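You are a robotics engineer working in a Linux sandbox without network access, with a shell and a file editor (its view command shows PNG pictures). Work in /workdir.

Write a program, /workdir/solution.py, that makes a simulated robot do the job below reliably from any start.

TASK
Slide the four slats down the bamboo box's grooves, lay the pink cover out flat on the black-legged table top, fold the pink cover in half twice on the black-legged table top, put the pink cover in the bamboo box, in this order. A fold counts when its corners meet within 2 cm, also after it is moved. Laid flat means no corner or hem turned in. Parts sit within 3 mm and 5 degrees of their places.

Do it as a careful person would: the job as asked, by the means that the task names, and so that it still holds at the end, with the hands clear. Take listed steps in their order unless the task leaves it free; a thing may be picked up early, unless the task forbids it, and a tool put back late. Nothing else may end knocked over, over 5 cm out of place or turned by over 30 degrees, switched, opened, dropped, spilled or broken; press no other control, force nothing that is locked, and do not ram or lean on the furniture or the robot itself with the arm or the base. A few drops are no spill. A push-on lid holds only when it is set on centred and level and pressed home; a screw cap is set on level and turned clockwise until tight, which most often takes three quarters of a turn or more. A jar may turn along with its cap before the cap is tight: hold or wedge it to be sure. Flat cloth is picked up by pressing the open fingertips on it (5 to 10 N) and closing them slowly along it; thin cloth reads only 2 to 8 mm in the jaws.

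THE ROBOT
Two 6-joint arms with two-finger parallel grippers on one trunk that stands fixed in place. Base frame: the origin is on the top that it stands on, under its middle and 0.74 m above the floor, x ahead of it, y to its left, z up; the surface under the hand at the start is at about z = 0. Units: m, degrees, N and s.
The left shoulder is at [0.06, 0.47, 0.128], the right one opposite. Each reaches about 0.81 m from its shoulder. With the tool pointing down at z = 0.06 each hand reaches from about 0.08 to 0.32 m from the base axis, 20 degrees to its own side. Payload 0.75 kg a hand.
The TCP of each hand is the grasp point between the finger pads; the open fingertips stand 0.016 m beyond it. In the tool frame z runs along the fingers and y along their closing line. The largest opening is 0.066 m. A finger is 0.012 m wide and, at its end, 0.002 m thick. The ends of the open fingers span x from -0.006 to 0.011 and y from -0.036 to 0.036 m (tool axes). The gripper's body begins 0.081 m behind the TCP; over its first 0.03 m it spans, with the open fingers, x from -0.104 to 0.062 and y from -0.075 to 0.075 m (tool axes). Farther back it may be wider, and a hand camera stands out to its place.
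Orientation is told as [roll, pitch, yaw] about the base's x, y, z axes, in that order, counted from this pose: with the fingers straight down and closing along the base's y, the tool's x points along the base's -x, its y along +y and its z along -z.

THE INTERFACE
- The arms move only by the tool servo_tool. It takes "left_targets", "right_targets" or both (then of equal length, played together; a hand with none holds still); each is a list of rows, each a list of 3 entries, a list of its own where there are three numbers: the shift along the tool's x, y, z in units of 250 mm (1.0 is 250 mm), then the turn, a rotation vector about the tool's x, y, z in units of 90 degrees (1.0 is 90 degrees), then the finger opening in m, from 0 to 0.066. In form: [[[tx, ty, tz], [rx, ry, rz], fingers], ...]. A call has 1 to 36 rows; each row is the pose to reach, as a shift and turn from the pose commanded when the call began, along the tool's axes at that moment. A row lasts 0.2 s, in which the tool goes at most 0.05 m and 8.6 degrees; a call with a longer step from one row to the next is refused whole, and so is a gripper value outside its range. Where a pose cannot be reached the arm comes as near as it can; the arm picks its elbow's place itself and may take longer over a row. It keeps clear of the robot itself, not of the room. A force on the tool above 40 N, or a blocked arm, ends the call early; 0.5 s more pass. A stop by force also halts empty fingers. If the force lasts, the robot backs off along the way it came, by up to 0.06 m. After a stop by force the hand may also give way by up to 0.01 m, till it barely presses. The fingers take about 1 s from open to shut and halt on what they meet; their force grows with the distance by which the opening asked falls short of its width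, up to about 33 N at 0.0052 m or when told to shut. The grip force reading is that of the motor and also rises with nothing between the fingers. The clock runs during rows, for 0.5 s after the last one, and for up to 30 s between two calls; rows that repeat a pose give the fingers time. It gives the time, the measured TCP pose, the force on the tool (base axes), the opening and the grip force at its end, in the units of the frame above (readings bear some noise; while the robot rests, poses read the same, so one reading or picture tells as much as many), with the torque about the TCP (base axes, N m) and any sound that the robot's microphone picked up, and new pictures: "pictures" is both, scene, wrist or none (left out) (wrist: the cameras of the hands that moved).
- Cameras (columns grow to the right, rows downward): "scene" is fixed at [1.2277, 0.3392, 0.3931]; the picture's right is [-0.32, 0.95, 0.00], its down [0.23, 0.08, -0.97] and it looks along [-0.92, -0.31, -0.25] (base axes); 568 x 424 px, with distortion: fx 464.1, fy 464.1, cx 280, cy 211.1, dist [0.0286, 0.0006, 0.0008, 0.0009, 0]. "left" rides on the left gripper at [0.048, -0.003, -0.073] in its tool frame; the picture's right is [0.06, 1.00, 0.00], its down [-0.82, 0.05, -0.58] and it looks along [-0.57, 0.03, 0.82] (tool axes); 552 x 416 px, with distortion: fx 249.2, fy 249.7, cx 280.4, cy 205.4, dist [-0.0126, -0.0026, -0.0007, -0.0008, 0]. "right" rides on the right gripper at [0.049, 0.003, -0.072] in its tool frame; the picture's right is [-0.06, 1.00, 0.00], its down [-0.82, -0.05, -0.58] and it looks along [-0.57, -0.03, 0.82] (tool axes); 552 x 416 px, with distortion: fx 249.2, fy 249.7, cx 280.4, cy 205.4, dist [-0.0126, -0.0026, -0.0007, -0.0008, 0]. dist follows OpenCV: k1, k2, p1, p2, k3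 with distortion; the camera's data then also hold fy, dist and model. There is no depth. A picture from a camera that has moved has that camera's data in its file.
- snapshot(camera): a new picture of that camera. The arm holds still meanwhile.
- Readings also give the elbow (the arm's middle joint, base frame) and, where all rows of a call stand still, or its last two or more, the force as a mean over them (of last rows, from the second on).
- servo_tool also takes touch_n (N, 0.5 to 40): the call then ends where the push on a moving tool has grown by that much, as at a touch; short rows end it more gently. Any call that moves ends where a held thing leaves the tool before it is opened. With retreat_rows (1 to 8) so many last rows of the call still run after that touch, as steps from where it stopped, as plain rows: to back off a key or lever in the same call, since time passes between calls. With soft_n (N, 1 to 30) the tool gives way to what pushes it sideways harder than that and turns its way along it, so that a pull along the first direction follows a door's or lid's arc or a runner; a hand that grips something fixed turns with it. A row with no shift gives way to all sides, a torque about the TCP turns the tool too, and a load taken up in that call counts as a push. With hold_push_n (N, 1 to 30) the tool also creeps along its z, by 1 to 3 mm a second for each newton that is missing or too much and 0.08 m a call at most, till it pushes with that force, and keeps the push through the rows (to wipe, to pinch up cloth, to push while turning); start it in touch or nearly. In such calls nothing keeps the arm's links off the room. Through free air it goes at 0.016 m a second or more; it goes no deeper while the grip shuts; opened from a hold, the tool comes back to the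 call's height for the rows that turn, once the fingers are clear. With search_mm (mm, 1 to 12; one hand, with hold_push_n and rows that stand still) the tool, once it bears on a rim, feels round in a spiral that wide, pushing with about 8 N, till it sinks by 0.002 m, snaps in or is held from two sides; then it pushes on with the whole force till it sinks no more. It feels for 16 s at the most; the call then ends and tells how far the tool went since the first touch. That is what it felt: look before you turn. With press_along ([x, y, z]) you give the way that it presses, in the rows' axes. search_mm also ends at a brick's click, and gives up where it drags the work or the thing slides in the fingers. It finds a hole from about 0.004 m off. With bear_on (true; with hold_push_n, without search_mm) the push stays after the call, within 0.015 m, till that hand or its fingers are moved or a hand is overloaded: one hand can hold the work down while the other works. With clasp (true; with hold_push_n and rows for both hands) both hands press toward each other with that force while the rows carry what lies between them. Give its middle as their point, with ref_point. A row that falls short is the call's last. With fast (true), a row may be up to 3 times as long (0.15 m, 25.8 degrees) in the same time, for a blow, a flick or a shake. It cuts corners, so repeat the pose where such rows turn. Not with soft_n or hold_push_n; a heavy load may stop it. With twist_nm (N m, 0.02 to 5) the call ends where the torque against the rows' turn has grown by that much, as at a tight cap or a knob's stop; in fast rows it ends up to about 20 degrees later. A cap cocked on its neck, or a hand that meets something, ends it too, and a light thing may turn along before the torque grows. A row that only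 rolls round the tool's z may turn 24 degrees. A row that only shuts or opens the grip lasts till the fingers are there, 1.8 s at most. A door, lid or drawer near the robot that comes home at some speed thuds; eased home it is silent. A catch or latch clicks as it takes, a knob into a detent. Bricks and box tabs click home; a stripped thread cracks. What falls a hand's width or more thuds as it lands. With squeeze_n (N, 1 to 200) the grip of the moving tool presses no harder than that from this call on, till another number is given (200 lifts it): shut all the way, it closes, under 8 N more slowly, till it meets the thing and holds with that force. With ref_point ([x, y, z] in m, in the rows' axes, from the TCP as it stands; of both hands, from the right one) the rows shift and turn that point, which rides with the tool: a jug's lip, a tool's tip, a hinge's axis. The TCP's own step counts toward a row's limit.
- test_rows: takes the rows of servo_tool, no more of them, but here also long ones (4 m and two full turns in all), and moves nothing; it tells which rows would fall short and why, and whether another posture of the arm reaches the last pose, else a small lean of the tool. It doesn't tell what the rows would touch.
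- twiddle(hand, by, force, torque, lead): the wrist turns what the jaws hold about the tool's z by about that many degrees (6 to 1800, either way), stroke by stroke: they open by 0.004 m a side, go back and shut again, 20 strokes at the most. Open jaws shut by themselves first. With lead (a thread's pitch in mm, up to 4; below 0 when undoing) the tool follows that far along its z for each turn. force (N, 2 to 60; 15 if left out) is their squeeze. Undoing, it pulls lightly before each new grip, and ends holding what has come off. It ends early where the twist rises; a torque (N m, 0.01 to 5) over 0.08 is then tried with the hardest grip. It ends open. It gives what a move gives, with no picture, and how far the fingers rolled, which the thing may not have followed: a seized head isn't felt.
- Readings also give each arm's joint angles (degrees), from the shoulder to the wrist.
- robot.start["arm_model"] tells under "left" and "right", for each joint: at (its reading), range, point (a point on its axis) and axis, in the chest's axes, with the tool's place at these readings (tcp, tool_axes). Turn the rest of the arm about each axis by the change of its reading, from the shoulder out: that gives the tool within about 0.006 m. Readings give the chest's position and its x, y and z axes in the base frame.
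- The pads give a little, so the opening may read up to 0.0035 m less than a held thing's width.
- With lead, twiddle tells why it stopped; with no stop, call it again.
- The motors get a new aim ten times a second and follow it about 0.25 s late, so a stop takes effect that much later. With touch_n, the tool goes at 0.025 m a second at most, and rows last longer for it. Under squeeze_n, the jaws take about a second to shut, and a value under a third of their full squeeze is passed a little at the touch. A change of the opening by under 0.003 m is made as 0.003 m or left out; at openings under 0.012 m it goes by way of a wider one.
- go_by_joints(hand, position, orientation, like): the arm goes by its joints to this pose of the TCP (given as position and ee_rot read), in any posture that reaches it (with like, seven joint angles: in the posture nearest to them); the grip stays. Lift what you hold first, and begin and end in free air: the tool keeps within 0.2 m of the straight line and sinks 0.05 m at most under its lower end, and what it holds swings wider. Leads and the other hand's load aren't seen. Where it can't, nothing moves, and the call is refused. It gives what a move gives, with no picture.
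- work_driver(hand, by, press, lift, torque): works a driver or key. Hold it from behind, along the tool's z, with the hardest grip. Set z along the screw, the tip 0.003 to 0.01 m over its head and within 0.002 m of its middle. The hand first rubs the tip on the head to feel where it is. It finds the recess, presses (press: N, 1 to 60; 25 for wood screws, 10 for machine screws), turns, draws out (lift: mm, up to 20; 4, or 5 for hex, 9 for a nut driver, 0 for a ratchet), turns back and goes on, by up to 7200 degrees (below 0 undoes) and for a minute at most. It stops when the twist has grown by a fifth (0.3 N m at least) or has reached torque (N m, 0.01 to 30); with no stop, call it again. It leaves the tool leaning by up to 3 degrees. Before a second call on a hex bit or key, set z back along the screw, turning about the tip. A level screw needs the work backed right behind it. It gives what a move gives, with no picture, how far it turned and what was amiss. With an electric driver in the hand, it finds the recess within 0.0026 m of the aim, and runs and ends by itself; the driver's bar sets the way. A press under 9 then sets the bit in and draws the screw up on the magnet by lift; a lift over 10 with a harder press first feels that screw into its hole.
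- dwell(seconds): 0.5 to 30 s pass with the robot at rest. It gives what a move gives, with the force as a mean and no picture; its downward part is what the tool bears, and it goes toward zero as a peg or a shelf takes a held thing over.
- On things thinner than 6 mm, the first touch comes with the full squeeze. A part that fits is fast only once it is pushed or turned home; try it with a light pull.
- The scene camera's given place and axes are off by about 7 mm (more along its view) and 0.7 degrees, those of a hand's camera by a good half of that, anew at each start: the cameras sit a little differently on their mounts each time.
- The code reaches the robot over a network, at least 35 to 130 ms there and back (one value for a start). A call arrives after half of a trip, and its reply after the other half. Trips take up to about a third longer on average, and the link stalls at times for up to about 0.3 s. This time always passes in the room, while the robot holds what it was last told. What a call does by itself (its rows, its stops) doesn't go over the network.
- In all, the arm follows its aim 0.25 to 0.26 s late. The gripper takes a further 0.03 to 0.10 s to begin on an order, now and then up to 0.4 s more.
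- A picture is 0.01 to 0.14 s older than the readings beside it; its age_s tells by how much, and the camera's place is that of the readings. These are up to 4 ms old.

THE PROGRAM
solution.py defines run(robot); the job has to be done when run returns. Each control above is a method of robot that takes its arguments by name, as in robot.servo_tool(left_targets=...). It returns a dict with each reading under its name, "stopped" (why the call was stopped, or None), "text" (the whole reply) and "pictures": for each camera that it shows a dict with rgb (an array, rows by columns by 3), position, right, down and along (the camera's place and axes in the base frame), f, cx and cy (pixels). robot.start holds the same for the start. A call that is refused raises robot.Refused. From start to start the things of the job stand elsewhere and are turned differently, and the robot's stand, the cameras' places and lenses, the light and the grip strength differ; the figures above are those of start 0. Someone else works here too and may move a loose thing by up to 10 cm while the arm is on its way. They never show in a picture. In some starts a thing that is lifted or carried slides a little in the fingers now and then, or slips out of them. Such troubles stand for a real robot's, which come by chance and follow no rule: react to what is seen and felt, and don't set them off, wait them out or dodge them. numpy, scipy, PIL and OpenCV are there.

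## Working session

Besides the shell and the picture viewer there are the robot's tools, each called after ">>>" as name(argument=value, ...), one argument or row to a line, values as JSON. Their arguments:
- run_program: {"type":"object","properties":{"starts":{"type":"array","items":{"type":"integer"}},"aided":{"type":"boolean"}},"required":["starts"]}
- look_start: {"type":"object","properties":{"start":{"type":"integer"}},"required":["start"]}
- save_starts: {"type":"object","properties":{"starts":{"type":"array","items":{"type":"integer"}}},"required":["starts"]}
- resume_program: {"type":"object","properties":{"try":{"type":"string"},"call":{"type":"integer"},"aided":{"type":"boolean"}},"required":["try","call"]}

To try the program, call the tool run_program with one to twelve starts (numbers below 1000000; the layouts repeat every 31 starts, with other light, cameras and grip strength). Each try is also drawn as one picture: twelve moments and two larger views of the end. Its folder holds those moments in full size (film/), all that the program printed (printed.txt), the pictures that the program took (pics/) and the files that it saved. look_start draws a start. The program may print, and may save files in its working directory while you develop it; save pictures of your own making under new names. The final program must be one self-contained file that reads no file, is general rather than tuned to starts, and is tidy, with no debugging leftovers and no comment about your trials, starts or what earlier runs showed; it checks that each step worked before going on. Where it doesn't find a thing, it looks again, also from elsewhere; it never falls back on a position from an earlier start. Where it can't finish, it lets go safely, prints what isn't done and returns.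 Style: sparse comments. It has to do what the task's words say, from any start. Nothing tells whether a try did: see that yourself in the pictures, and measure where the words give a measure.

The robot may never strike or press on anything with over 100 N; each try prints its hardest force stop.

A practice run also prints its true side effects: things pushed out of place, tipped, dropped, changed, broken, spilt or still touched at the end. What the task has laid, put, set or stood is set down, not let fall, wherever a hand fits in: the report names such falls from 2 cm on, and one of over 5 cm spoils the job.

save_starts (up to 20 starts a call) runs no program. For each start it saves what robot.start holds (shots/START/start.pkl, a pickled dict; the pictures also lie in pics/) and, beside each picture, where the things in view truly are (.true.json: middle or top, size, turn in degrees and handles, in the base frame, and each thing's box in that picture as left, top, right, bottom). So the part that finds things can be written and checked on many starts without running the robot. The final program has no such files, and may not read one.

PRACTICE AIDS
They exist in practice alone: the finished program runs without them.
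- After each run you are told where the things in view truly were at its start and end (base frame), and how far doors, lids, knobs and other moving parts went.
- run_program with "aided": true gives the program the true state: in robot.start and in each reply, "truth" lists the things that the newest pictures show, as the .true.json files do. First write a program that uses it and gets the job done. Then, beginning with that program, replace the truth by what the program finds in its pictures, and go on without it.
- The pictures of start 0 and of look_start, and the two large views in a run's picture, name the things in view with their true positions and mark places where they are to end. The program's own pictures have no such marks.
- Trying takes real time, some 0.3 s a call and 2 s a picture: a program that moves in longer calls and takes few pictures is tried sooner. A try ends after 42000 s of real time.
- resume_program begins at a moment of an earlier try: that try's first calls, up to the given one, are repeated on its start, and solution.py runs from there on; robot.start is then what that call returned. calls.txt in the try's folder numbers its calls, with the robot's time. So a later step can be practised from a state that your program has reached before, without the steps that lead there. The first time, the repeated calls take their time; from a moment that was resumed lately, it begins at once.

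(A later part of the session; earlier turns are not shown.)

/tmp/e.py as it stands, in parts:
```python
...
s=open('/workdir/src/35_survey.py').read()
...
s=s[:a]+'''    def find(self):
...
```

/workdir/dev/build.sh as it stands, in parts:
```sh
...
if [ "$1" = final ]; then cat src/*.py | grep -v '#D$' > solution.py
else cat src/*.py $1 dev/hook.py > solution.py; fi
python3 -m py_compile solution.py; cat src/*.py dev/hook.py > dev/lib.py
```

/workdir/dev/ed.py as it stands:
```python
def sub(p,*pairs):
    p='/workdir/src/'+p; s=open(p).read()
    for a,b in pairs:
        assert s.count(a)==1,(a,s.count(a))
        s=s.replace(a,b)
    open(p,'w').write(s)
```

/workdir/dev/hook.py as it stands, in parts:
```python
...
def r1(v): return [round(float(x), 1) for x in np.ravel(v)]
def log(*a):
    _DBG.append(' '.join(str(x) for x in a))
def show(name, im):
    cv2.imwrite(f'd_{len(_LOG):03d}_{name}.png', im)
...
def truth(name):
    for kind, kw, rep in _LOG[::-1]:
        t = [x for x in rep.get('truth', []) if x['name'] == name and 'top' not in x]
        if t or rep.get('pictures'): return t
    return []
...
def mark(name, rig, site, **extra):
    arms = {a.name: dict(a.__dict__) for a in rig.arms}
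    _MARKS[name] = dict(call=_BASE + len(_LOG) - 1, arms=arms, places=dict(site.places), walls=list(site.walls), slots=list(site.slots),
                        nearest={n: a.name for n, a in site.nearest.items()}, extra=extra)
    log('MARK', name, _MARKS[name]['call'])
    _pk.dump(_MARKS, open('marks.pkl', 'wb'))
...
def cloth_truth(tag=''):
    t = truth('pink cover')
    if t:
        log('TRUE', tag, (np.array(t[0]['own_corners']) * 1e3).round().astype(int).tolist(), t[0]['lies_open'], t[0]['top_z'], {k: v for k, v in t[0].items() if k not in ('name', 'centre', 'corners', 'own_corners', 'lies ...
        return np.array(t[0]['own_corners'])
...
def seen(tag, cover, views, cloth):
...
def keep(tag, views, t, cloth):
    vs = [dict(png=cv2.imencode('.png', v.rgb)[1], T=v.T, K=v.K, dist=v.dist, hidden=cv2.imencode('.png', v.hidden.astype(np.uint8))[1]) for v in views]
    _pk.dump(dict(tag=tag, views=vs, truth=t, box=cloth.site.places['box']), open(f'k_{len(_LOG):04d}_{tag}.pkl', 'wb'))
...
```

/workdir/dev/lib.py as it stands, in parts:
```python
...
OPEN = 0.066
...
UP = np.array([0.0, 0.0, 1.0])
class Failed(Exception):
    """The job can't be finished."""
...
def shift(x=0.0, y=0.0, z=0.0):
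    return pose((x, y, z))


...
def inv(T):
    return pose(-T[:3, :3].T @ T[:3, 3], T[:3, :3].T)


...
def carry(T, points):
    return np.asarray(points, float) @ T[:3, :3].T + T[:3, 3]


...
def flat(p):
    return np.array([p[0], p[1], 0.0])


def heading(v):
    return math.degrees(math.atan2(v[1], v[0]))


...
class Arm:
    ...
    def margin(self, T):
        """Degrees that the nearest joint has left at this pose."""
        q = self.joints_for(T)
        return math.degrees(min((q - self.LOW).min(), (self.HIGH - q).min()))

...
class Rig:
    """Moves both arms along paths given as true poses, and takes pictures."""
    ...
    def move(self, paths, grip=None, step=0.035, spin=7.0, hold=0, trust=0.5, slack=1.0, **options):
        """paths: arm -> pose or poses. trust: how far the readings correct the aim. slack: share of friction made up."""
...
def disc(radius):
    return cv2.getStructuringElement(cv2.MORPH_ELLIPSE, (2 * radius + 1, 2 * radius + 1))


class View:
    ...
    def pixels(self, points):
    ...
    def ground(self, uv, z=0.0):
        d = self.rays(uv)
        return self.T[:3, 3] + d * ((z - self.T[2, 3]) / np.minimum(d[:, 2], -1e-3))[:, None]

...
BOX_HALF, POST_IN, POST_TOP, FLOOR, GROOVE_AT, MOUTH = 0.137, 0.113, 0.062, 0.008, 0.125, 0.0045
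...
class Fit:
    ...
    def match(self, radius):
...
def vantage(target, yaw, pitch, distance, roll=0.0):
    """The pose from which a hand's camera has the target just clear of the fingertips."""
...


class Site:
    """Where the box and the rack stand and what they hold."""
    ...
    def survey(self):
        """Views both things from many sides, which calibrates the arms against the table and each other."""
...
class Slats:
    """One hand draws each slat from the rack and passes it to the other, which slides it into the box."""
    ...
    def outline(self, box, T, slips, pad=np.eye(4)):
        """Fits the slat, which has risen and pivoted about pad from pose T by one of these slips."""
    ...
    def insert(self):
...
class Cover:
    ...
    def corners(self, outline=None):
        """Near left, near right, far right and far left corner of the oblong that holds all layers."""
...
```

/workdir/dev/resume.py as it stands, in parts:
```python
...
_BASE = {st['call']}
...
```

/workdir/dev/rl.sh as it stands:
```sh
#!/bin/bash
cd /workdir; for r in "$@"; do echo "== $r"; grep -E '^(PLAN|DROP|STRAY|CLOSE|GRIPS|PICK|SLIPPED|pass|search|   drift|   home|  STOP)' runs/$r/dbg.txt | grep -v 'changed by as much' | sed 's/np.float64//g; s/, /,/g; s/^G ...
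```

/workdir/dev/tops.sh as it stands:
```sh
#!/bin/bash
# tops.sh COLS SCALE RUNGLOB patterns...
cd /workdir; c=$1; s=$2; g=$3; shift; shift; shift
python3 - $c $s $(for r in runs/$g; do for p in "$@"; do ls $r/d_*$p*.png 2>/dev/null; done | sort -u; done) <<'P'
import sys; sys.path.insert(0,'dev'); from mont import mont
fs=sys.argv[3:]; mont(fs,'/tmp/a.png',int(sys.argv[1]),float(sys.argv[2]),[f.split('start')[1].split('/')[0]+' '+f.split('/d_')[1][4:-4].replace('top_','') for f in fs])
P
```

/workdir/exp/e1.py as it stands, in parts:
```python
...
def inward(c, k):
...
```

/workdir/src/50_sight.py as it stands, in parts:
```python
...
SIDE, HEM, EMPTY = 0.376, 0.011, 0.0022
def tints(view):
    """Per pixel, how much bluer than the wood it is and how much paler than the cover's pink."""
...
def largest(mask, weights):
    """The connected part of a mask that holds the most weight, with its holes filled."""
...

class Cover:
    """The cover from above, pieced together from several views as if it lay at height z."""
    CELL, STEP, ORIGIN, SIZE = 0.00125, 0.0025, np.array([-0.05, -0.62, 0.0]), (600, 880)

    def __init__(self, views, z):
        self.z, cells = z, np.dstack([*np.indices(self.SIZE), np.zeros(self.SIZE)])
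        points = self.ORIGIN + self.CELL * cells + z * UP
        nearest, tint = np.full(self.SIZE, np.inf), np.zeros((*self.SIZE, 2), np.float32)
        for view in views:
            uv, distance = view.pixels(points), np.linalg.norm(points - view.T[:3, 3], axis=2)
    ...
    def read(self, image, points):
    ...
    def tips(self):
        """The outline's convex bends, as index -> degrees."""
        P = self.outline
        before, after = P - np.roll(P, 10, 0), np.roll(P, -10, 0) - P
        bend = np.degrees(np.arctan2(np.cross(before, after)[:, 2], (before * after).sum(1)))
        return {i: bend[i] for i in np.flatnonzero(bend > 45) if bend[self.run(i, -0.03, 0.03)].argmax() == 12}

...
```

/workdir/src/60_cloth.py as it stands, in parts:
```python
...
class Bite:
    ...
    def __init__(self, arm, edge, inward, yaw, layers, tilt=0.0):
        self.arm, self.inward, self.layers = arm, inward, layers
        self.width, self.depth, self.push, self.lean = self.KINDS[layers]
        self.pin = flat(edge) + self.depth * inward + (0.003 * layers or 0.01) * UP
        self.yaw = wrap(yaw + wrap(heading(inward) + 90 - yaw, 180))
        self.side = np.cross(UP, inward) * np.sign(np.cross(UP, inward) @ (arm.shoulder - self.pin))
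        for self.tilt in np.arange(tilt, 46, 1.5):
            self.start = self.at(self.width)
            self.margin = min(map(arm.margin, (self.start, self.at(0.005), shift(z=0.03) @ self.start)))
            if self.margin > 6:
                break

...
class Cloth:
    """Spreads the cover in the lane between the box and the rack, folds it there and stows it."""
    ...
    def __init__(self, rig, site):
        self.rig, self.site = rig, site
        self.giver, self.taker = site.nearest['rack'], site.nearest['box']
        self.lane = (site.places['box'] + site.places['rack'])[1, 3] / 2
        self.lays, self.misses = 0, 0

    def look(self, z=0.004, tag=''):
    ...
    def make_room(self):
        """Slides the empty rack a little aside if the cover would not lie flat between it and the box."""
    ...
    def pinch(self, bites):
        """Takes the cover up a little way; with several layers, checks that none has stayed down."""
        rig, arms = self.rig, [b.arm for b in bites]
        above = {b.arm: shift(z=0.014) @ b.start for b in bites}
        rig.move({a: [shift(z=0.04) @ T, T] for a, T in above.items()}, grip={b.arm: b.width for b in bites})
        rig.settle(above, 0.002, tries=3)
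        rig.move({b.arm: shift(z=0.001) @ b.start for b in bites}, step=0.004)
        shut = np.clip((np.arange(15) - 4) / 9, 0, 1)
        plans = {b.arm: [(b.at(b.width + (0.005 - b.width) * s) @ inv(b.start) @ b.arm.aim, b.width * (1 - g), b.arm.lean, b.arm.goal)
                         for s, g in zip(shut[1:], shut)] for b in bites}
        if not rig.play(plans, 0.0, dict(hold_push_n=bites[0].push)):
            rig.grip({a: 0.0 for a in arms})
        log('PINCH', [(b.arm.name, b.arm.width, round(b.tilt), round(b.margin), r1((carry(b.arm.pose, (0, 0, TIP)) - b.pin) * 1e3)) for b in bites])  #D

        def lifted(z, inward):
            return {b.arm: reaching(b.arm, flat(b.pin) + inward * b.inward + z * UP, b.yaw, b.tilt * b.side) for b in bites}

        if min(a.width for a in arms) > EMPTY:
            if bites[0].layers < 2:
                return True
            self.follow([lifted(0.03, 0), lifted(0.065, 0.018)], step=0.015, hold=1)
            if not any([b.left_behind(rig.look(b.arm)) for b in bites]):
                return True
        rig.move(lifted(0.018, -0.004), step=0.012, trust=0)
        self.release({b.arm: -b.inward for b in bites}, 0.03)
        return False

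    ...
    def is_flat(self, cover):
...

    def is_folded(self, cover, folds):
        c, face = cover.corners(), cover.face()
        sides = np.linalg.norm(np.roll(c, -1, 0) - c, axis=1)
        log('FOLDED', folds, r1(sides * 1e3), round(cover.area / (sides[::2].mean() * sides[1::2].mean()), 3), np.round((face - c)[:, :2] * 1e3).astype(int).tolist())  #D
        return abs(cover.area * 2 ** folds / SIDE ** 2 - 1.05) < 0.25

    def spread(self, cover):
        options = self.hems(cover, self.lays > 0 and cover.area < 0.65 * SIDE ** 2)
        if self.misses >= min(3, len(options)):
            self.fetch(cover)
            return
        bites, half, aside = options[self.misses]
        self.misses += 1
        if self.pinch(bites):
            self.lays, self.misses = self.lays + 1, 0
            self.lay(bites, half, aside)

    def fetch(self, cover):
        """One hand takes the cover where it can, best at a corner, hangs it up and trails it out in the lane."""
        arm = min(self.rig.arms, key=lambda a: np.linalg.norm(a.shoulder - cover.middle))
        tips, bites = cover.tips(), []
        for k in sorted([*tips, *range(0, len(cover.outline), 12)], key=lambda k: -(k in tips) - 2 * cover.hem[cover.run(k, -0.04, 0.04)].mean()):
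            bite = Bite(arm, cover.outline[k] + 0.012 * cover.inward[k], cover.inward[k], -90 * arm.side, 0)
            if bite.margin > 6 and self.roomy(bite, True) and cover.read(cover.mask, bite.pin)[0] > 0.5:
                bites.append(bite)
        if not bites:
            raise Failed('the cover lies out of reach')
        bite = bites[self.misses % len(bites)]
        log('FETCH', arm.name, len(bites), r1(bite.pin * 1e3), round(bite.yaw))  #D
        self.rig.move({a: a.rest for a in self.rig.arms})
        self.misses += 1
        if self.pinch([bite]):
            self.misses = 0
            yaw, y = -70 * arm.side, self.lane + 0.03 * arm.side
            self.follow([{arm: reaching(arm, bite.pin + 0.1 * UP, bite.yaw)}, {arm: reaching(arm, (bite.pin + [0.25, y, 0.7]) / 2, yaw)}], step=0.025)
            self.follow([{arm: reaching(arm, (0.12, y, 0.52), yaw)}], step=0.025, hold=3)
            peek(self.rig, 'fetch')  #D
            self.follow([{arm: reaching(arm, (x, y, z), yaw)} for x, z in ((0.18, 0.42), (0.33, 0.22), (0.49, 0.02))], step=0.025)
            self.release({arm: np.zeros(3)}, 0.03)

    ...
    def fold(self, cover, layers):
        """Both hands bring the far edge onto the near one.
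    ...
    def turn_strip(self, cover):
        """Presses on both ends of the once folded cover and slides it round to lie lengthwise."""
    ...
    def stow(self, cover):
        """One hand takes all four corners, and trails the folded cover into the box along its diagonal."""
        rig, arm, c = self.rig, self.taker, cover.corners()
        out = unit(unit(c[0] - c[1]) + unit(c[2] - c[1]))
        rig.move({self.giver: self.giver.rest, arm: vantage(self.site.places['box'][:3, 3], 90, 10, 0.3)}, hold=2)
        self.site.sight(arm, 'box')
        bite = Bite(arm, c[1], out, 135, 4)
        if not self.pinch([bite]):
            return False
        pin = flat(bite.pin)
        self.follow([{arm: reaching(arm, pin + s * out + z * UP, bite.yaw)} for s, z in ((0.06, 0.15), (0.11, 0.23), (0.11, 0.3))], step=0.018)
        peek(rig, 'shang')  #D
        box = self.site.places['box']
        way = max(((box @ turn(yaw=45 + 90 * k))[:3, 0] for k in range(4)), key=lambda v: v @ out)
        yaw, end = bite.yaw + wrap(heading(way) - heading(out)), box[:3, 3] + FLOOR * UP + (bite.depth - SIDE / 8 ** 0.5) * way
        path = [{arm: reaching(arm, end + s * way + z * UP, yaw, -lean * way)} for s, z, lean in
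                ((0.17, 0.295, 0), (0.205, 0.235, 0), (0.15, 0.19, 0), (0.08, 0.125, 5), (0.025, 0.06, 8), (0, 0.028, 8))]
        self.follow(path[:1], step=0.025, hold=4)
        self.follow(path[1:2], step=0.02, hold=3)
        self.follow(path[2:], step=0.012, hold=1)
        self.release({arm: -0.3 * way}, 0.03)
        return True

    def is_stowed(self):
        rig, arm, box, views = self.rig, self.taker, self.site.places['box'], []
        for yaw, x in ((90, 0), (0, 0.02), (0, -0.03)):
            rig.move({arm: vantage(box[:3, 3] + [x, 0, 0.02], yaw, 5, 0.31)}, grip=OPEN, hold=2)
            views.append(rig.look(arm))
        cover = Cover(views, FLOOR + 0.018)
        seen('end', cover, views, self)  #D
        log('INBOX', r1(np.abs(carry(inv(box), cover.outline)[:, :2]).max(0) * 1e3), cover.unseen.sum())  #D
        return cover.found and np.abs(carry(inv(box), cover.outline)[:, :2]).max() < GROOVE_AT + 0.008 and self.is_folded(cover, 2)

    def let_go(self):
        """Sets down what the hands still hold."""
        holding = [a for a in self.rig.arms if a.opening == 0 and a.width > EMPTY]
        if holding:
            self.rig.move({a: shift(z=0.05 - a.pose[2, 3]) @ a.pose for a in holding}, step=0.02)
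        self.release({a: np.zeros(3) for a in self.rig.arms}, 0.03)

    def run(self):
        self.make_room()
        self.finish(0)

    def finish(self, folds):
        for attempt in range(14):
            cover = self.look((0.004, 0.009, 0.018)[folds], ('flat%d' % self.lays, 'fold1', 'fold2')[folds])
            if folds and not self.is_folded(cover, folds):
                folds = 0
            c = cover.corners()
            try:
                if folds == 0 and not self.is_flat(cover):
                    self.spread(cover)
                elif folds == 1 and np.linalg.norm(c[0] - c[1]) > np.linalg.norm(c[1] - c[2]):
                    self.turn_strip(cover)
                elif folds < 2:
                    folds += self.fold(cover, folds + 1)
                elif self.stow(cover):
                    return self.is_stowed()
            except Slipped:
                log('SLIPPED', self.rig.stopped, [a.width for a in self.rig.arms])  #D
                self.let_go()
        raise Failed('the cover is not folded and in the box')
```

```bash
cd /workdir && grep -v '^  snap\|^  move\|^margins\|^MARK\|^SEEN' runs/049_start19/dbg.txt | sed 's/np.float64//g; s/, /,/g' | cut -c1-220; grep -B1 STOP runs/049_start19/dbg.txt | cut -c1-330; bash dev/tops.sh 5 0.75 '049_*' 'top_' 'fetch'
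```

```text
TRUE flat1 [[216,-478,17],[211,-483,25],[223,-493,31],[226,-473,12]] 0.25 0.045 {}
FLAT [191.3,200.3,186.2,199.7] 0.263 [7.0] [8.7] 136 0 [1.7]
HEMS []
FETCH right 20 [251.9,-397.7,10.0] 48
  STOP ['stops so far: 1,the hardest at 40 N','stopped in row 4 (right hand): the force on the tool passed its limit at 40 N (the readings are from after the stop); the commanded pose is now the measured one']
PINCH [('right',0.0036,0,20,[1.0,5.3,12.2])]
TRUE fetch [[185,-106,98],[102,13,293],[86,-120,437],[212,-125,173]] 0.1 0.532 {}
TRUE flat1 [[211,-48,3],[271,27,33],[446,-168,5],[307,-38,2]] 0.28 0.066 {}
FLAT [164.4,319.9,133.1,282.3] 0.263 [72.4] [24.1] 219 41 [-20.2]
HEMS [((3.28),[[243.0,-45.2,-7],[454.3,-118.3,128]],(0.138))]
PINCH [('left',0.0036,6,22,[-1.8,-2.8,-1.3]),('right',0.0088,6,27,[-6.2,-2.6,-5.0])]
TRUE hang [[83,99,210],[127,72,311],[85,-228,359],[88,57,152]] 0.22 0.376 {}
LAID [(0.0032,[0.6,-0.7,10.1]),(0.0035,[-1.3,2.6,-5.7])]
TRUE flat2 [[343,110,13],[429,62,3],[492,-247,20],[286,53,6]] 0.33 0.047 {}
FLAT [343.8,71.1,377.4,219.3] 0.337 [36.2] [23.1] 148 26 [13.8]
HEMS [((6.43),[[331.7,43.0,-65],[450.8,-149.2,124]],(0.138)),((6.12),[[331.7,43.0,-65],[466.8,-174.3,130]],(0.138)),((3.39),[[351.7,47.3,-142],[450.8,-149.2,124]],(0.138))]
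PINCH [('left',0.0085,5,35,[-6.3,-2.4,-5.3]),('right',0.0077,5,32,[-3.2,-0.8,4.4])]
TRUE hang [[117,57,20],[84,-126,73],[83,-215,286],[88,120,329]] 0.13 0.376 {}
LAID [(0.0032,[-1.5,-0.9,-3.4]),(0.0064,[-5.3,5.8,-5.7])]
TRUE flat3 [[166,86,8],[201,-109,15],[474,-253,20],[468,114,10]] 0.68 0.037 {}
FLAT [287.6,303.1,370.7,343.9] 0.703 [55.9] [11.2] 157 86 [-2.3]
HEMS [((6.56),[[431.9,87.5,-180],[182.3,56.5,12]],(0.146)),((6.43),[[194.6,74.7,-82],[233.5,-116.6,102]],(0.146)),((1.07),[[465.0,45.0,-93],[477.0,-174.7,82]],0.118)]
PINCH [('left',0.0042,0,28,[3.1,5.0,0.3]),('right',0.0038,0,15,[-0.2,4.0,2.7])]
TRUE hang [[84,-233,367],[135,-233,28],[72,109,3],[40,92,295]] 0.12 0.378 {}
LAID [(0.0039,[-5.7,-18.8,36.7]),(0.0036,[-4.7,9.2,-1.8])]
TRUE flat4 [[533,-198,3],[158,-230,3],[133,142,3],[505,170,3]] 1.0 0.01 {}
FLAT [376.5,380.2,371.8,381.5] 1.013 [3.8] [5.0] 0 0 [5.1]
PINCH [('left',0.0036,0,24,[5.0,0.9,0.8]),('right',0.0043,0,21,[5.2,-0.1,-0.0])]
DOWN [(0.0031,[-3.8,3.3,-5.6],[0.5,4.2,0.6]),(0.0042,[-3.4,-3.7,-4.6],[0.6,-2.9,-1.0])]
TRUE down1 [[190,-220,20],[160,-230,3],[134,145,4],[163,146,35]] 0.51 0.035 {}
TRUE fold1 [[167,-220,23],[160,-230,3],[134,145,4],[144,145,10]] 0.51 0.023 {}
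FOLDED 1 [384.2,189.3,382.9,191.0] 1.012 [[21,-11],[12,25],[-2,16],[0,-16]]
TRUE turned [[498,-116,23],[506,-125,3],[129,-132,3],[131,-123,10]] 0.52 0.023 {}
FOLDED 1 [197.8,380.0,195.6,385.8] 0.993 [[13,0],[12,30],[-16,24],[-13,0]]
PINCH [('left',0.0097,27,18,[8.2,2.4,2.4]),('right',0.0086,27,26,[9.2,3.3,3.5])]
LEFT left [ 0.01 -0.01  0.01 -0.03 -0.03 -0.01] [0 0 0 0 0 0]
LEFT right [-0.01  0.   -0.02 -0.02 -0.03 -0.03] [0 0 0 0 0 0]
DOWN [(0.0092,[-10.3,2.6,-6.6],[1.0,3.5,0.1]),(0.0065,[-9.3,-3.4,-6.2],[0.9,-2.6,0.2])]
TRUE down2 [[163,-124,54],[172,-132,29],[133,-132,3],[134,-123,10]] 0.26 0.054 {}
TRUE fold2 [[126,-129,12],[139,-139,25],[133,-133,3],[134,-123,9]] 0.27 0.039 {}
FOLDED 2 [210.5,198.7,205.8,188.9] 0.981 [[14,0],[25,19],[-1,17],[-1,-1]]
sight right box 0.83 532 0.53 [-0.1,-0.0,-0.1] [-0.29  0.03  0.05]
PINCH [('right',0.009,0,26,[-4.7,-0.3,-1.4])]
LEFT right [0.08 0.07 0.07 0.07 0.03 0.05] [0 0 0 0 0 0]
TRUE shang [[236,-19,301],[253,-29,320],[241,-22,288],[238,-18,294]] 0.12 0.32 {}
TRUE end [[214,-476,22],[231,-487,34],[223,-483,15],[225,-471,19]] 0.26 0.048 {}
INBOX [107.5,108.4] 0
FOLDED 2 [192.6,191.3,197.4,186.2] 1.001 [[15,-1],[26,12],[1,11],[-1,0]]
real time 804 cpu 7
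  move 612.9 4 stopped in row 4 (right hand): the force on the tool passed its limit at 40 N (the readings are from after the stop); the commanded pose is now the measured one ('r', [244.8, -385.5, 37.5], [0.0, 0.0, 0.0], [0.0, 0.0, 0.0], 0.0293, [-1.0, -0.4, 7.1])
  STOP ['stops so far: 1, the hardest at 40 N', 'stopped in row 4 (right hand): the force on the tool passed its limit at 40 N (the readings are from after the stop); the commanded pose is now the measured one']
```

View /tmp/a.png

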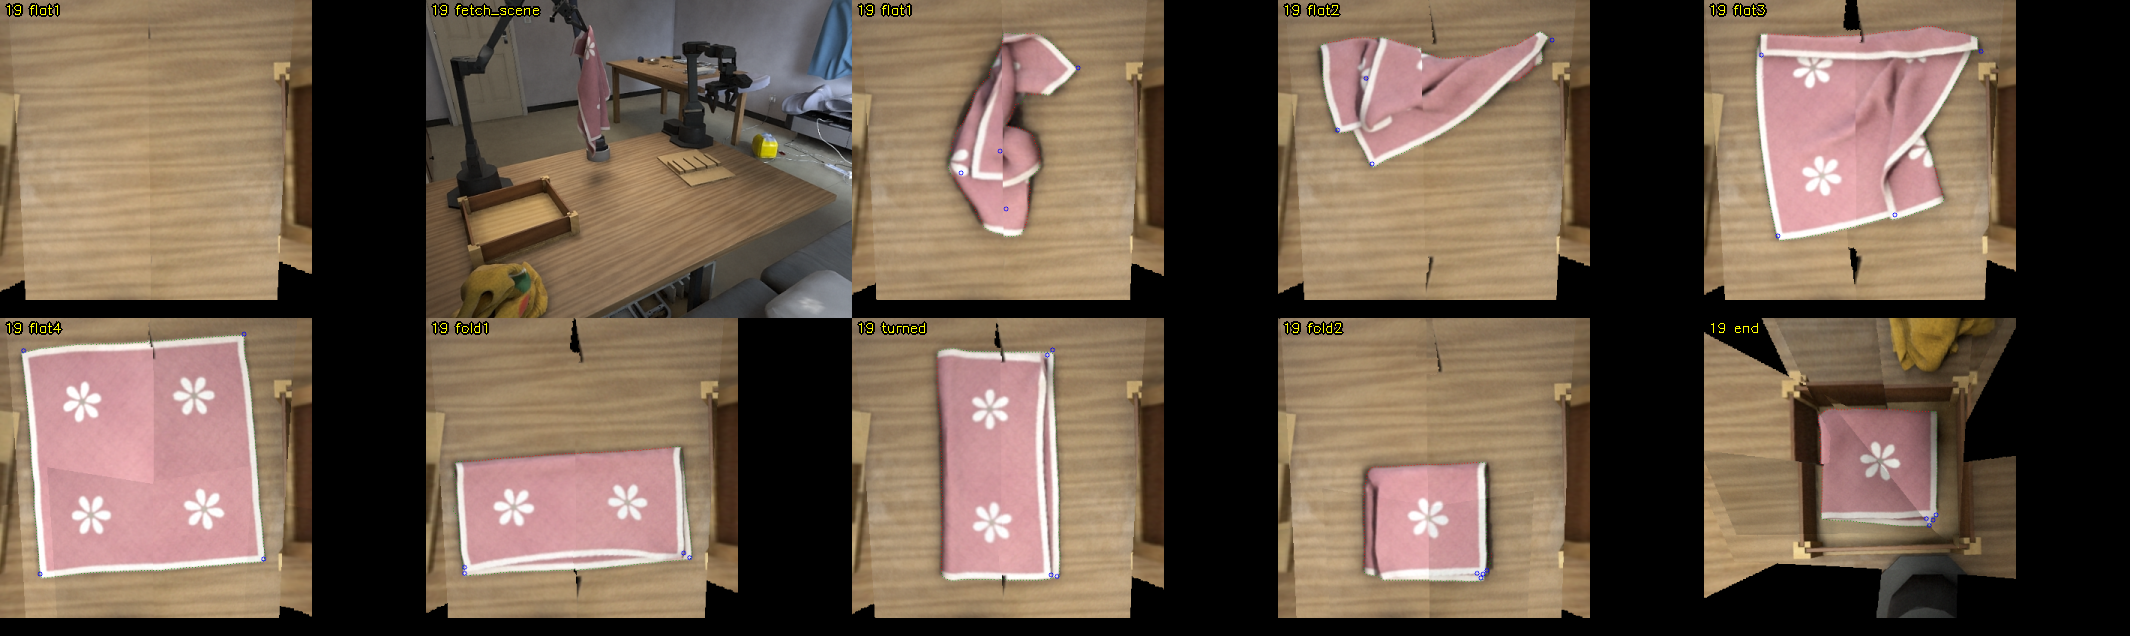

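```bash
cd /workdir && python3 - <<'E'
import sys; sys.path.insert(0,'dev')
from ed import sub
sub('60_cloth.py',
("self.pin = flat(edge) + self.depth * inward + (0.003 * layers or 0.01) * UP","self.pin = edge + self.depth * inward + (0.003 * layers or 0.02) * UP"),
("shut = np.clip((np.arange(15) - 4) / 9, 0, 1)","shut = np.clip(np.arange(-4 if bites[0].layers else -13, 11) / 9, 0, 1)"),
("cover.outline[k] + 0.012 * cover.inward[k], cover.inward[k]","cover.outline[k] + 0.012 * (cover.inward[k] + UP), cover.inward[k]"))
E
cat > exp/i2.py <<'E'
def closeups(rig, arm, p, poses, tag):
    ims = []; vs = []
    t = cloth_truth(tag)
    for yaw, pitch, d in poses:
        T = vantage(p, yaw, pitch, d); log('CU', yaw, pitch, round(arm.margin(T)), r1(T[:3, 3] * 1e3))
        rig.move({arm: T}, grip=OPEN, hold=2); v = rig.look(arm); vs.append(v)
        u = v.pixels(p).round().astype(int); im = cv2.resize(cv2.getRectSubPix(np.ascontiguousarray(v.rgb[..., ::-1]), (151, 151), tuple(map(float, u))), None, fx=3, fy=3, interpolation=cv2.INTER_CUBIC)
        for q in v.pixels(t): cv2.circle(im, tuple(((q - u + 75.5) * 3).round().astype(int).tolist()), 2, (255, 0, 0), -1)
        ims.append(im)
    show('cu_' + tag, np.hstack(ims)); return vs
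def go(rig, site, extra):
    cloth = Cloth(rig, site); cloth.lane = extra['lane']; cloth.lays = 1
    cover = cloth.look(0.018, 'fold2'); c = cover.corners(); arm = cloth.taker
    rig.move({cloth.giver: cloth.giver.rest})
    closeups(rig, arm, c[1] + 0.012 * UP, ((45, 22, 0.16), (45, -15, 0.17), (90, -25, 0.18), (20, -10, 0.17)), 'table')
    rig.move({arm: shift(z=0.1) @ arm.goal})
    cloth.stow(cover); cloth.is_stowed()
    p = carry(site.places['box'], [(x, y, 0.02) for x in (-0.09, 0.09) for y in (-0.09, 0.09)]); p = p[p[:, :2].sum(1).argmin()]
    closeups(rig, arm, p, ((45, 22, 0.19), (45, 5, 0.19), (90, 5, 0.19), (0, 5, 0.19)), 'box')
E
python3 dev/resume.py 048_start9 fold2 exp/i2.py
```

```text
try 048_start9 call 313
```

>>> resume_program(
  try="048_start9",
  call=313,
  aided=true,
)

```text
start 9: the program ran to its end; ended at 652 s after 41 calls; force stops 0; side effects: none; picture: runs/050_start9/film.png
truly, at the start (base frame, m): side slat middle [0.268, 0.339, 0.034], turned 24.0 degrees; side slat middle [0.289, 0.293, 0.034], turned 24.0 degrees; side slat middle [0.309, 0.248, 0.034], turned 24.0 degrees; side slat middle [0.33, 0.202, 0.034], turned 24.0 degrees; pink cover middle [0.355, -0.059, 0.021], its own corners [[0.281, 0.054, 0.04], [0.318, -0.106, 0.003], [0.369, -0.193, 0.003], [0.449, 0.079, 0.01]], 32% lying open; bamboo box top [0.305, -0.4, 0.009], turned 0.0 degrees; bamboo box middle [0.305, -0.4, 0.031], turned -90.0 degrees; slat insert middle [0.299, 0.271, 0.012], turned -66.0 degrees; yellow t-shirt middle [0.594, -0.5, 0.035], its own corners (two of the hem, then the upper outer ends) [[0.513, -0.495, 0.002], [0.589, -0.477, 0.001], [0.61, -0.598, 0.001], [0.533, -0.427, 0.003]], the middle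 of its top edge [0.686, -0.552, 0.002], 17% lying open
truly, at the end (base frame, m): side slat middle [0.309, -0.274, 0.035], turned -1.0 degrees; side slat middle [0.432, -0.4, 0.035], turned -91.0 degrees; side slat middle [0.182, -0.397, 0.035], turned -91.0 degrees; side slat middle [0.306, -0.524, 0.035], turned 179.0 degrees; pink cover middle [0.306, -0.393, 0.022], its own corners [[0.22, -0.479, 0.013], [0.22, -0.49, 0.029], [0.216, -0.485, 0.016], [0.208, -0.466, 0.02]], 26% lying open; black-legged table top top [0.29, -0.05, 0.0], turned -90.0 degrees; bamboo box top [0.307, -0.399, 0.009], turned -1.0 degrees; bamboo box middle [0.307, -0.399, 0.031], turned -91.0 degrees; slat insert middle [0.294, 0.303, 0.012], turned -66.0 degrees; yellow t-shirt middle [0.594, -0.5, 0.035], its own corners (two of the hem, then the upper outer ends) [[0.513, -0.495, 0.002], [0.589, -0.477, 0.001], [0.61, -0.598, 0.001], [0.533, -0.427, 0.003]], the middle of its top edge [0.686, -0.552, 0.002], 17% lying open
```

```bash
cd /workdir && grep 'TRUE\|CU\|STOP\|Error' runs/050_start9/dbg.txt | cut -c1-150; bash dev/tops.sh 1 1 '050_*' 'cu_'
```

```text
TRUE fold2 [[135, -127, 6], [130, -140, 25], [127, -137, 11], [123, -117, 12]] 0.27 0.036 {}
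TRUE table [[135, -127, 6], [130, -140, 25], [127, -137, 11], [123, -117, 12]] 0.27 0.036 {}
CU 45 22 37 [134.6, -128.6, 86.3]
CU 45 -15 39 [96.3, -166.9, 89.6]
CU 90 -25 25 [122.5, -198.0, 88.8]
CU 20 -10 47 [94.1, -151.0, 92.6]
TRUE shang [[240, -16, 292], [256, -25, 328], [242, -18, 301], [227, -10, 307]] 0.11 0.328 {}
TRUE end [[220, -479, 13], [220, -490, 29], [216, -485, 16], [208, -466, 20]] 0.26 0.042 {}
TRUE box [[220, -479, 13], [220, -490, 29], [216, -485, 16], [208, -466, 20]] 0.26 0.042 {}
CU 45 22 34 [226.3, -474.6, 124.3]
CU 45 5 26 [204.2, -496.7, 124.8]
CU 90 5 26 [214.2, -500.9, 124.8]
CU 0 5 26 [200.0, -486.7, 124.8]
```

View /tmp/a.png

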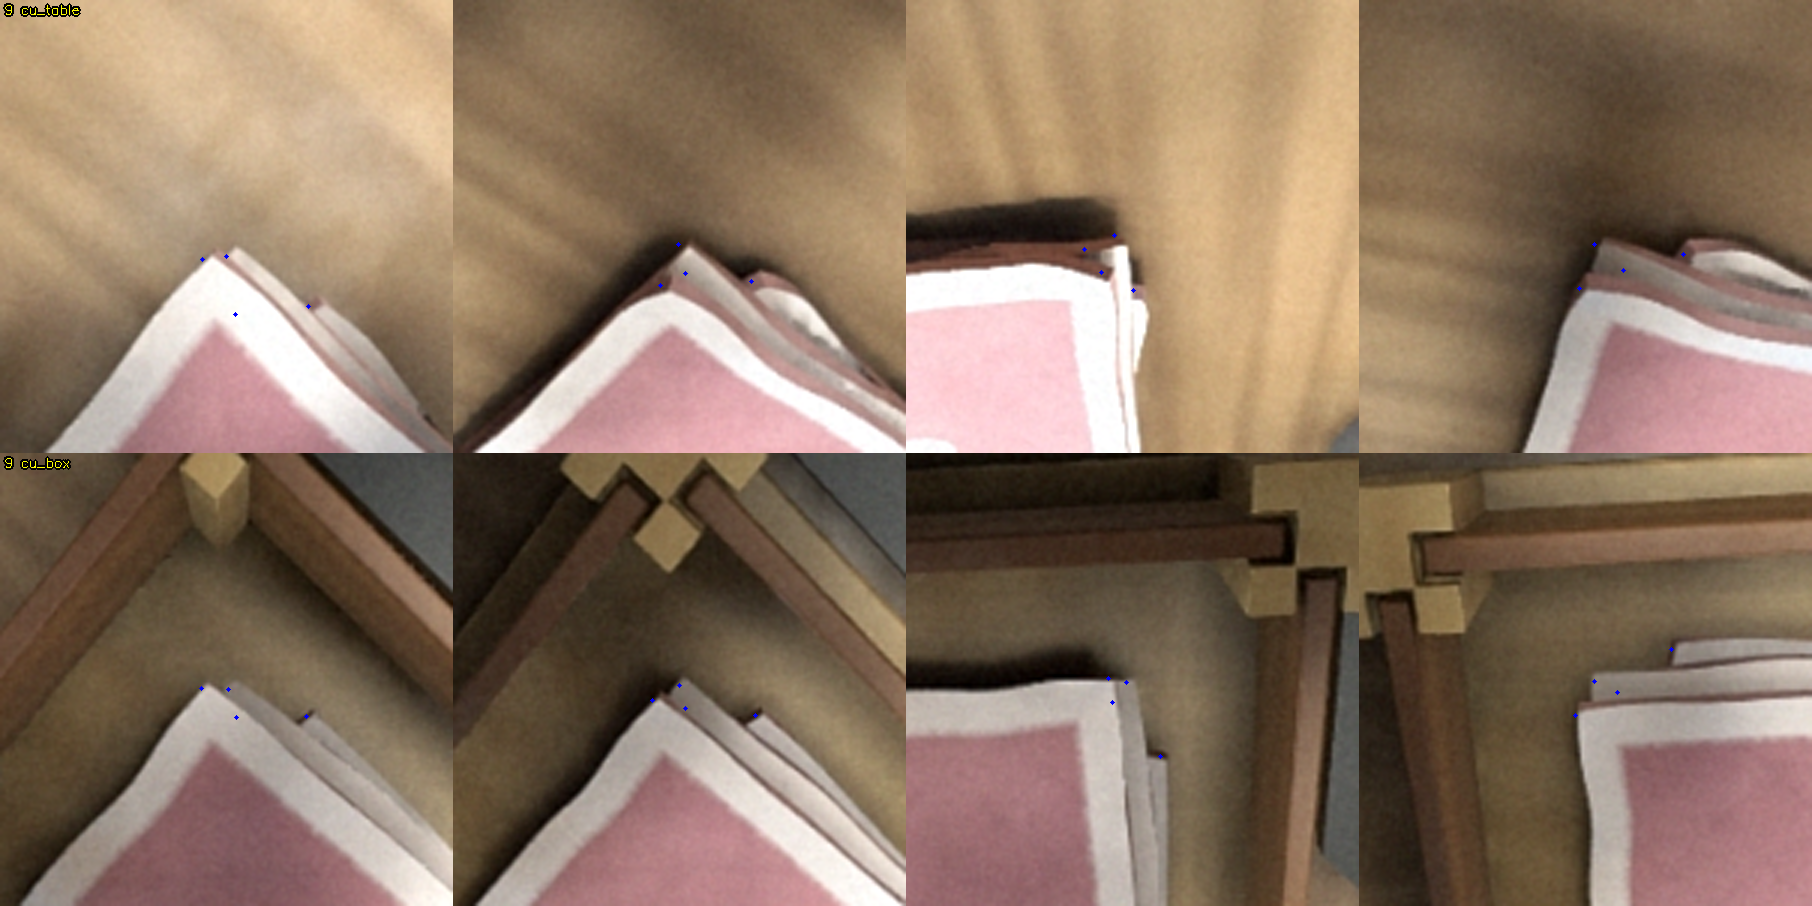

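```bash
cd /workdir && cat > dev/fd.py <<'E'
import sys,glob,re,ast,numpy as np
np.set_printoptions(precision=1,suppress=True,linewidth=200)
R1=[];R2=[]
for d in sorted(glob.glob(f'/workdir/runs/{sys.argv[1]}*')):
    T={};S={};F={}
    for l in open(d+'/dbg.txt'):
        l=l.replace('np.float64','')
        m=re.match(r'TRUE (\S+) (\[\[.*\]\])',l)
        if m: T[re.sub(r'flat\d+','flat',m[1])]=np.array(ast.literal_eval(m[2]),float)
        m=re.match(r'SEEN (\S+) \d+ (\[\[.*?\]\]) (\[\[.*\]\])',l)
        if m: k=re.sub(r'flat\d+','flat',m[1]); S[k]=np.array(ast.literal_eval(m[2]),float); F[k]=np.array(ast.literal_eval(m[3]),float)
    c=T['flat']; m=c.mean(0); o=np.argsort([(np.degrees(np.arctan2(*(p-m)[1::-1]))-90)%360 for p in c])
    T={k:v[o] for k,v in T.items()}
    f,a=T['flat'][:,:2],T['fold1'][:,:2]; s=S['flat']
    R1.append(np.r_[(s-f).ravel(),(a[:2]-f[:2]).ravel(),(T['down1'][[3,2],:2]-f[:2]).ravel(),(a[[3,2]]-f[:2]).ravel(),(F['fold1'][:2]-a[[3,2]]).ravel()])
    t,b=T['turned'][:,:2],T['fold2'][:,:2]; s=S['turned']
    R2.append(np.r_[s[1]-t[0],F['turned'][1]-t[3],s[2]-t[1],F['turned'][2]-t[2],b[0]-t[0],b[3]-t[3],(T['down2'][[2,1],:2]-t[0]).ravel(),(b[[2,1]]-t[0]).ravel(),F['fold2'][1]-b[1],np.linalg.norm(s[0]-s[1]),np.linalg.norm(s[3]-s[2])])
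for R,h in((R1,'seen-true x4 | bottom moved L R | down L R | final L R | face-true L R'),(R2,'c1-l1 f1-l2 c2-farbot f2-fartop | l1 l2 moved | down l3 l4 | final l3 l4 | face-l4 | widths')):
    R=np.array(R);print(h);print(R.round().astype(int));print(R.mean(0));print(R.std(0))
E
python3 dev/fd.py 048
```

```text
seen-true x4 | bottom moved L R | down L R | final L R | face-true L R
[[  1   1  -3  -3   4  -8   7  -5   0   1   5  -2  37  10  30  11   5  10   5   6  11 -13  11   9]
 [  0   2   1  -1   9  -5   8   0   0   1   1   0  36  12  34  11   6  12  -2  10  14 -13  12  10]
 [ -4   5  -8   1  -4  -9   2  -2  -1   1   6  -2  36  14  34   8   5  13   1  12   8  -9   4  11]
 [ -8   6  -5   3   0   1  -2   8  -1   1   3  -1  35  16  34   8   3  15  -8  15   6 -10   8  12]
 [ -4   5  -5   2   2   0   0   4   1   2   1  -1  36  13  35  14   7  11  -7  13   8  -8  12  12]
 [ -5   3  -7   0  -1  -5   3  -2  -1   1   2   0  35  16  36  12   4  14   0  11   9 -11   5   9]
 [ -1   4  -1   1   5  -3   5   2  -1   0   7  -2  37  13  35  13   6  10   0  11  13 -10  11  12]
 [ -7   3 -10   0  -1  -1  -1   5   2   0   6  -1  36   9  25  14   9   8   1  11   3  -9   6  12]
 [  1  -1  -7  -4   2 -14  10  -7   6   0   7   1  40   9  31  10  11   7   5  16  15 -11   8   7]
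 [ -8   1  -7   0   1   0  -2   8   5   0   3   0  37   5  27  13   8   5   6  10   3  -9   9   9]
 [ -3   3  -6  -1   2  -6   5   2   3   1   6   0  35  10  29  11   6   9   1  10   9 -10   9   9]
 [ -8   5  -3   1   1  -2   1   4  -2   0   5  -2  33  12  31  17   8  14   1  17   5  -8  11   5]]
[ -3.8   3.1  -5.1  -0.1   1.7  -4.3   3.    1.4   0.9   0.7   4.3  -0.8  36.1  11.6  31.8  11.8   6.5  10.7   0.2  11.8   8.7 -10.1   8.8   9.8]
[3.3 2.  3.  1.9 3.2 4.2 3.9 4.6 2.5 0.6 2.1 1.  1.6 3.  3.3 2.5 2.1 3.  4.1 2.9 3.9 1.6 2.6 2.1]
c1-l1 f1-l2 c2-farbot f2-fartop | l1 l2 moved | down l3 l4 | final l3 l4 | face-l4 | widths
[[ -9  -4  12  12   1  -8  -6  10   5   2   4   1  24   6  28   5  -9   6   5   3  11  10 193 194]
 [ -7  -4  16  12   3  -5  -3  12   4   2   4   1  24   1  30   0  -4   0  13   0  13  13 194 192]
 [-17  -3   8  12  -5  -8 -11  10   7  -1   7  -2  25  -2  35  -3  -7   0   2   2   7  12 196 192]
 [-19   1   8  16  -5  -3  -9  20   1   2   1   2  23  -1  27  13  -2   0   0  12   7  14 194 189]
 [-12  -1   9  15  -1  -3  -5  19   2   0   2  -1  23   3  35   3  -9  -1  -4   1  12  15 194 189]
 [-17  -3   7  13  -3  -7  -9  13   3   3   4   2  25   4  33   3 -12   2   2   1   5  12 196 194]
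 [-10  -4  14  13   1  -2  -5  15   0   2   1   0  22  -3  34  -1  -9  -6  -3  -5  13  15 195 191]
 [-18  -1   5  14  -4  -3 -10  19  -1   4  -1   0  22   1  34  -3  -9  -3   1  -5   3  18 196 192]
 [-12  -7   8  12   0 -13  -7   6   2   2   2   2  26   1  37   2  -3  -1  11  -1   5   9 197 194]
 [-12  -4   5  12  -4  -1 -12  19  -2   1  -2  -1  27   6  38  -4 -13  -1  -3  -8   6  11 194 195]
 [-12  -2   8  12   0  -5  -8  12   4   0   5  -4  25   1  35   0  -6  -5   5  -4   7  15 193 189]
 [-17  -5   9  11  -3  -1  -3  17   1   4   2   3  22  -4  31  -3  -7  -6  -4  -9   9  16 197 192]]
[-13.5  -3.1   9.1  12.8  -1.7  -4.9  -7.3  14.3   2.2   1.8   2.4   0.2  24.    1.1  33.1   1.   -7.5  -1.2   2.1  -1.1   8.2  13.3 195.  192. ]
[3.8 2.  3.2 1.4 2.6 3.4 2.9 4.3 2.5 1.5 2.4 1.9 1.6 3.1 3.3 4.5 3.2 3.3 5.4 5.5 3.2 2.5 1.3 2. ]
```

```bash
cd /workdir && python3 - <<'E'
import sys; sys.path.insert(0,'dev')
from ed import sub
s=open('src/50_sight.py').read()
s=s.replace('''class Cover:
''','''def bends(P, span):
    """Degrees by which a closed line turns left at each point, taken over this many points each way."""
    before, after = P - np.roll(P, span, 0), np.roll(P, -span, 0) - P
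    return np.degrees(np.arctan2(np.cross(before, after)[:, 2], (before * after).sum(1)))


def corner_gap(view, out, z):
    """How far apart the layers' corners lie that show from right above; they point along out."""
    tint = tints(view)
    cloth = (tint[..., 0] > 0.12) & (view.hidden < 0.5)
    pink = cv2.morphologyEx((cloth & (tint[..., 1] < 0.11)).astype(np.uint8), cv2.MORPH_OPEN, disc(3))

    def rim(mask):
        contour = max(cv2.findContours(largest(mask, pink), cv2.RETR_EXTERNAL, cv2.CHAIN_APPROX_NONE)[0], key=len)
        return view.ground(contour[:, 0], z)

    face, P = rim(pink), rim(cv2.morphologyEx(cloth.astype(np.uint8), cv2.MORPH_OPEN, disc(2)))
    top = face[(face @ out).argmax()] + (HEM * 2 ** 0.5) * out
    bend = bends(P, 6)
    sharp = (bend > 40) & (bend >= np.max([np.roll(bend, k) for k in range(-5, 6)], 0))
    corners = np.vstack([top, P[sharp & (np.linalg.norm(P - top, axis=1) < 0.05)]])
    gap_seen(view, P, face, corners)  #D
    return np.linalg.norm(corners[:, None] - corners, axis=2).max()


class Cover:
''').replace('''        P = self.outline
        before, after = P - np.roll(P, 10, 0), np.roll(P, -10, 0) - P
        bend = np.degrees(np.arctan2(np.cross(before, after)[:, 2], (before * after).sum(1)))
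''','''        bend = bends(self.outline, 10)
''')
open('src/50_sight.py','w').write(s)
s=open('src/60_cloth.py').read()
a=s.index('    def is_folded'); b=s.index('    def spread(self')
s=s[:a]+'''    def is_folded(self, cover, before, folds):
        """Whether the near corners of the top layer lie on those that were on top before the fold."""
        misses = (cover.face() - before.face())[:2]
        log('FOLDED', folds, round(cover.area * 2 ** folds / SIDE ** 2, 3), r1(misses[:, :2] * 1e3))  #D
        return abs(cover.area * 2 ** folds / SIDE ** 2 - 1.05) < 0.25 and np.linalg.norm(misses, axis=1).max() < self.limit

'''+s[b:]
a=s.index('    def is_stowed'); b=s.index('    def let_go')
s=s[:a]+'''    def is_stowed(self):
        """Whether the cover lies inside the walls with its corners still together."""
        rig, arm, box, views = self.rig, self.taker, self.site.places['box'], []
        for yaw, x in ((90, 0), (0, 0.02), (0, -0.03)):
            rig.move({arm: vantage(box[:3, 3] + [x, 0, 0.02], yaw, 5, 0.31)}, grip=OPEN, hold=2)
            views.append(rig.look(arm))
        cover = Cover(views, FLOOR + 0.018)
        if not cover.found:
            return False
        seen('end', cover, views, self)  #D
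        log('INBOX', r1(np.abs(carry(inv(box), cover.outline)[:, :2]).max(0) * 1e3), round(cover.area * 4 / SIDE ** 2, 3))  #D
        if np.abs(carry(inv(box), cover.outline)[:, :2]).max() > GROOVE_AT + 0.008 or abs(4 * cover.area / SIDE ** 2 - 1.03) > 0.15:
            return False
        corner = min(cover.corners(), key=lambda p: p @ self.way) + cover.z * UP
        rig.move({arm: vantage(corner, heading(self.way), 22, 0.18)}, hold=2)
        view = rig.look(arm)
        keep('close', [view], truth_now(), self)  #D
        return corner_gap(view, -self.way, cover.z) < self.limit

'''+s[b:]
a=s.index('    def finish')
s=s[:a]+'''    def finish(self, folds):
        before = None
        for _ in range(40):
            cover = self.look((0.004, 0.009, 0.018)[folds], ('flat%d' % self.lays, 'fold1', 'fold2')[folds])
            if before is not None and not self.is_folded(cover, before, folds):
                folds, self.limit = 0, self.limit + 0.001
            before, c = None, cover.corners()
            try:
                if folds == 0 and not self.is_flat(cover):
                    self.spread(cover)
                elif folds == 1 and np.linalg.norm(c[0] - c[1]) > np.linalg.norm(c[1] - c[2]):
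                    self.turn_strip(cover)
                elif folds < 2:
                    if self.fold(cover, folds + 1):
                        folds, before = folds + 1, cover
                elif self.stow(cover):
                    if self.is_stowed():
                        return
                    folds, self.limit = 0, self.limit + 0.001
            except Slipped:
                log('SLIPPED', self.rig.stopped, [a.width for a in self.rig.arms])  #D
                self.let_go()
                folds = 0
        raise Failed('the cover is not folded and in the box')
'''
open('src/60_cloth.py','w').write(s)
sub('60_cloth.py',
("        self.lays, self.misses = 0, 0\n","        self.lays, self.misses, self.limit, self.way = 0, 0, 0.017, None\n"),
("        way = max(((box @","        way = self.way = max(((box @"))
h=open('dev/hook.py').read()
h+='''def truth_now():
    t = truth('pink cover')
    return np.array(t[0]['own_corners']) if t else None
def gap_seen(view, P, face, corners):
    im = cv2.resize(view.rgb[..., ::-1], None, fx=2, fy=2, interpolation=cv2.INTER_CUBIC); px = lambda p: tuple(((view.pixels(p) + .5) * 2).round().astype(int).tolist())
    for p in np.vstack([P[::3], face[::3]]): cv2.circle(im, px(p), 0, (0, 160, 0), -1)
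    for p in corners: cv2.circle(im, px(p), 5, (0, 0, 255), 1)
    t = truth_now()
    if t is not None:
        for p in t: cv2.circle(im, px(p), 2, (255, 0, 0), -1)
    g = np.linalg.norm(corners[:, None] - corners, axis=2).max()
    log('GAP', round(g * 1e3, 1), r1((corners[1:] - corners[0])[:, :2] * 1e3))
    globals()['_GAPIM'] = cv2.getRectSubPix(im, (220, 220), tuple(map(float, px(corners[0]))))
    if _LOG: show('gap', _GAPIM)
'''
open('dev/hook.py','w').write(h)
E
cat > exp/loop.py <<'E'
def run(robot):
    rig = Rig(robot); site = Site(rig); site.survey()
    Slats(rig, site).run(); mark('slats', rig, site)
    cloth = Cloth(rig, site); cloth.make_room()
    for cycle in range(3):
        cloth.limit = 0.03
        cloth.finish(0)
E
cat > dev/fs.py <<'E'
"""fs.py RUNPREFIX [q]: per cycle, fold offsets by truth (layers ordered bottom..top) with the estimates"""
import sys,glob,re,ast,numpy as np,itertools
np.set_printoptions(precision=1,suppress=True,linewidth=200)
A={}
for d in sorted([x for p in sys.argv[1].split(',') for x in glob.glob(f'/workdir/runs/{p}*')],key=lambda d:(d.split('/')[-1][:3],int(d.split('start')[1]))):
    out=[]; o=None; name=d.split('/')[-1].replace('start',''); lines=[]; lays=''
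    for l in open(d+'/dbg.txt'):
        l=l.replace('np.float64','')
        if l.startswith('FETCH'): lays+='f'
        if l.startswith('LAID'): lays+='L'
        if l.startswith('SLIPPED'): out.append('SLIP')
        if l.startswith('  STOP') and 'reach' not in l: out.append('STOP')
        if l.startswith('FOLDED'): e=ast.literal_eval(l[l.index('['):]); out.append('~%d,%d %d,%d'%tuple(np.round(e))); A.setdefault('est'+l[7],[]).append(e)
        if l.startswith('GAP'): out.append('~'+l.split()[1])
        m=re.match(r'TRUE (\S+) (\[\[.*\]\]) (\S+)',l)
        if not m: continue
        tag,c=m[1],np.array(ast.literal_eval(m[2]))
        if tag.startswith('flat'):
            m=c.mean(0); o=np.argsort([(np.degrees(np.arctan2(*(p-m)[1::-1]))-90)%360 for p in c])
            if any('|' in x for x in out): lines.append(out); out=[]
        elif o is None: continue
        elif tag=='fold1':
            c=c[o]; u=(c[0]-c[1])[:2]/np.linalg.norm((c[0]-c[1])[:2]); R=np.array([[u[1],-u[0]],u]); e=np.r_[R@(c[3]-c[0])[:2],R@(c[2]-c[1])[:2]]
            out.append(lays+' | 1: L%d,%d R%d,%d'%tuple(e.round())); lays=''; A.setdefault('1',[]).append(e)
        elif tag=='turned': c=c[o]; e=np.r_[(c[3]-c[0])[:2],(c[2]-c[1])[:2]]; A.setdefault('t',[]).append(e)
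        elif tag in('fold2','end'):
            c=c[o][[0,3,2,1]]; e=c[1:]-c[0]; sp=max(np.linalg.norm((a-b)[:2]) for a,b in itertools.combinations(c,2))
            out.append(f'| {tag[0] if tag!="fold2" else 2}: '+' '.join('%d,%d'%tuple(x[:2]) for x in e)+f' [{sp:.0f}]'); A.setdefault(tag,[]).append(np.r_[e[:,:2].ravel(),sp])
    if len(sys.argv)<3:
        for x in lines+[out+[lays]]: print(name,' '.join(x))
for k,v in A.items():
    v=np.array(v); med=np.median(v,0); print(k,len(v),'med',med,'sd',np.sqrt(np.minimum((v-med)**2,15**2).mean(0)))
E
dev/build.sh exp/loop.py
```

```text
(no output)
```

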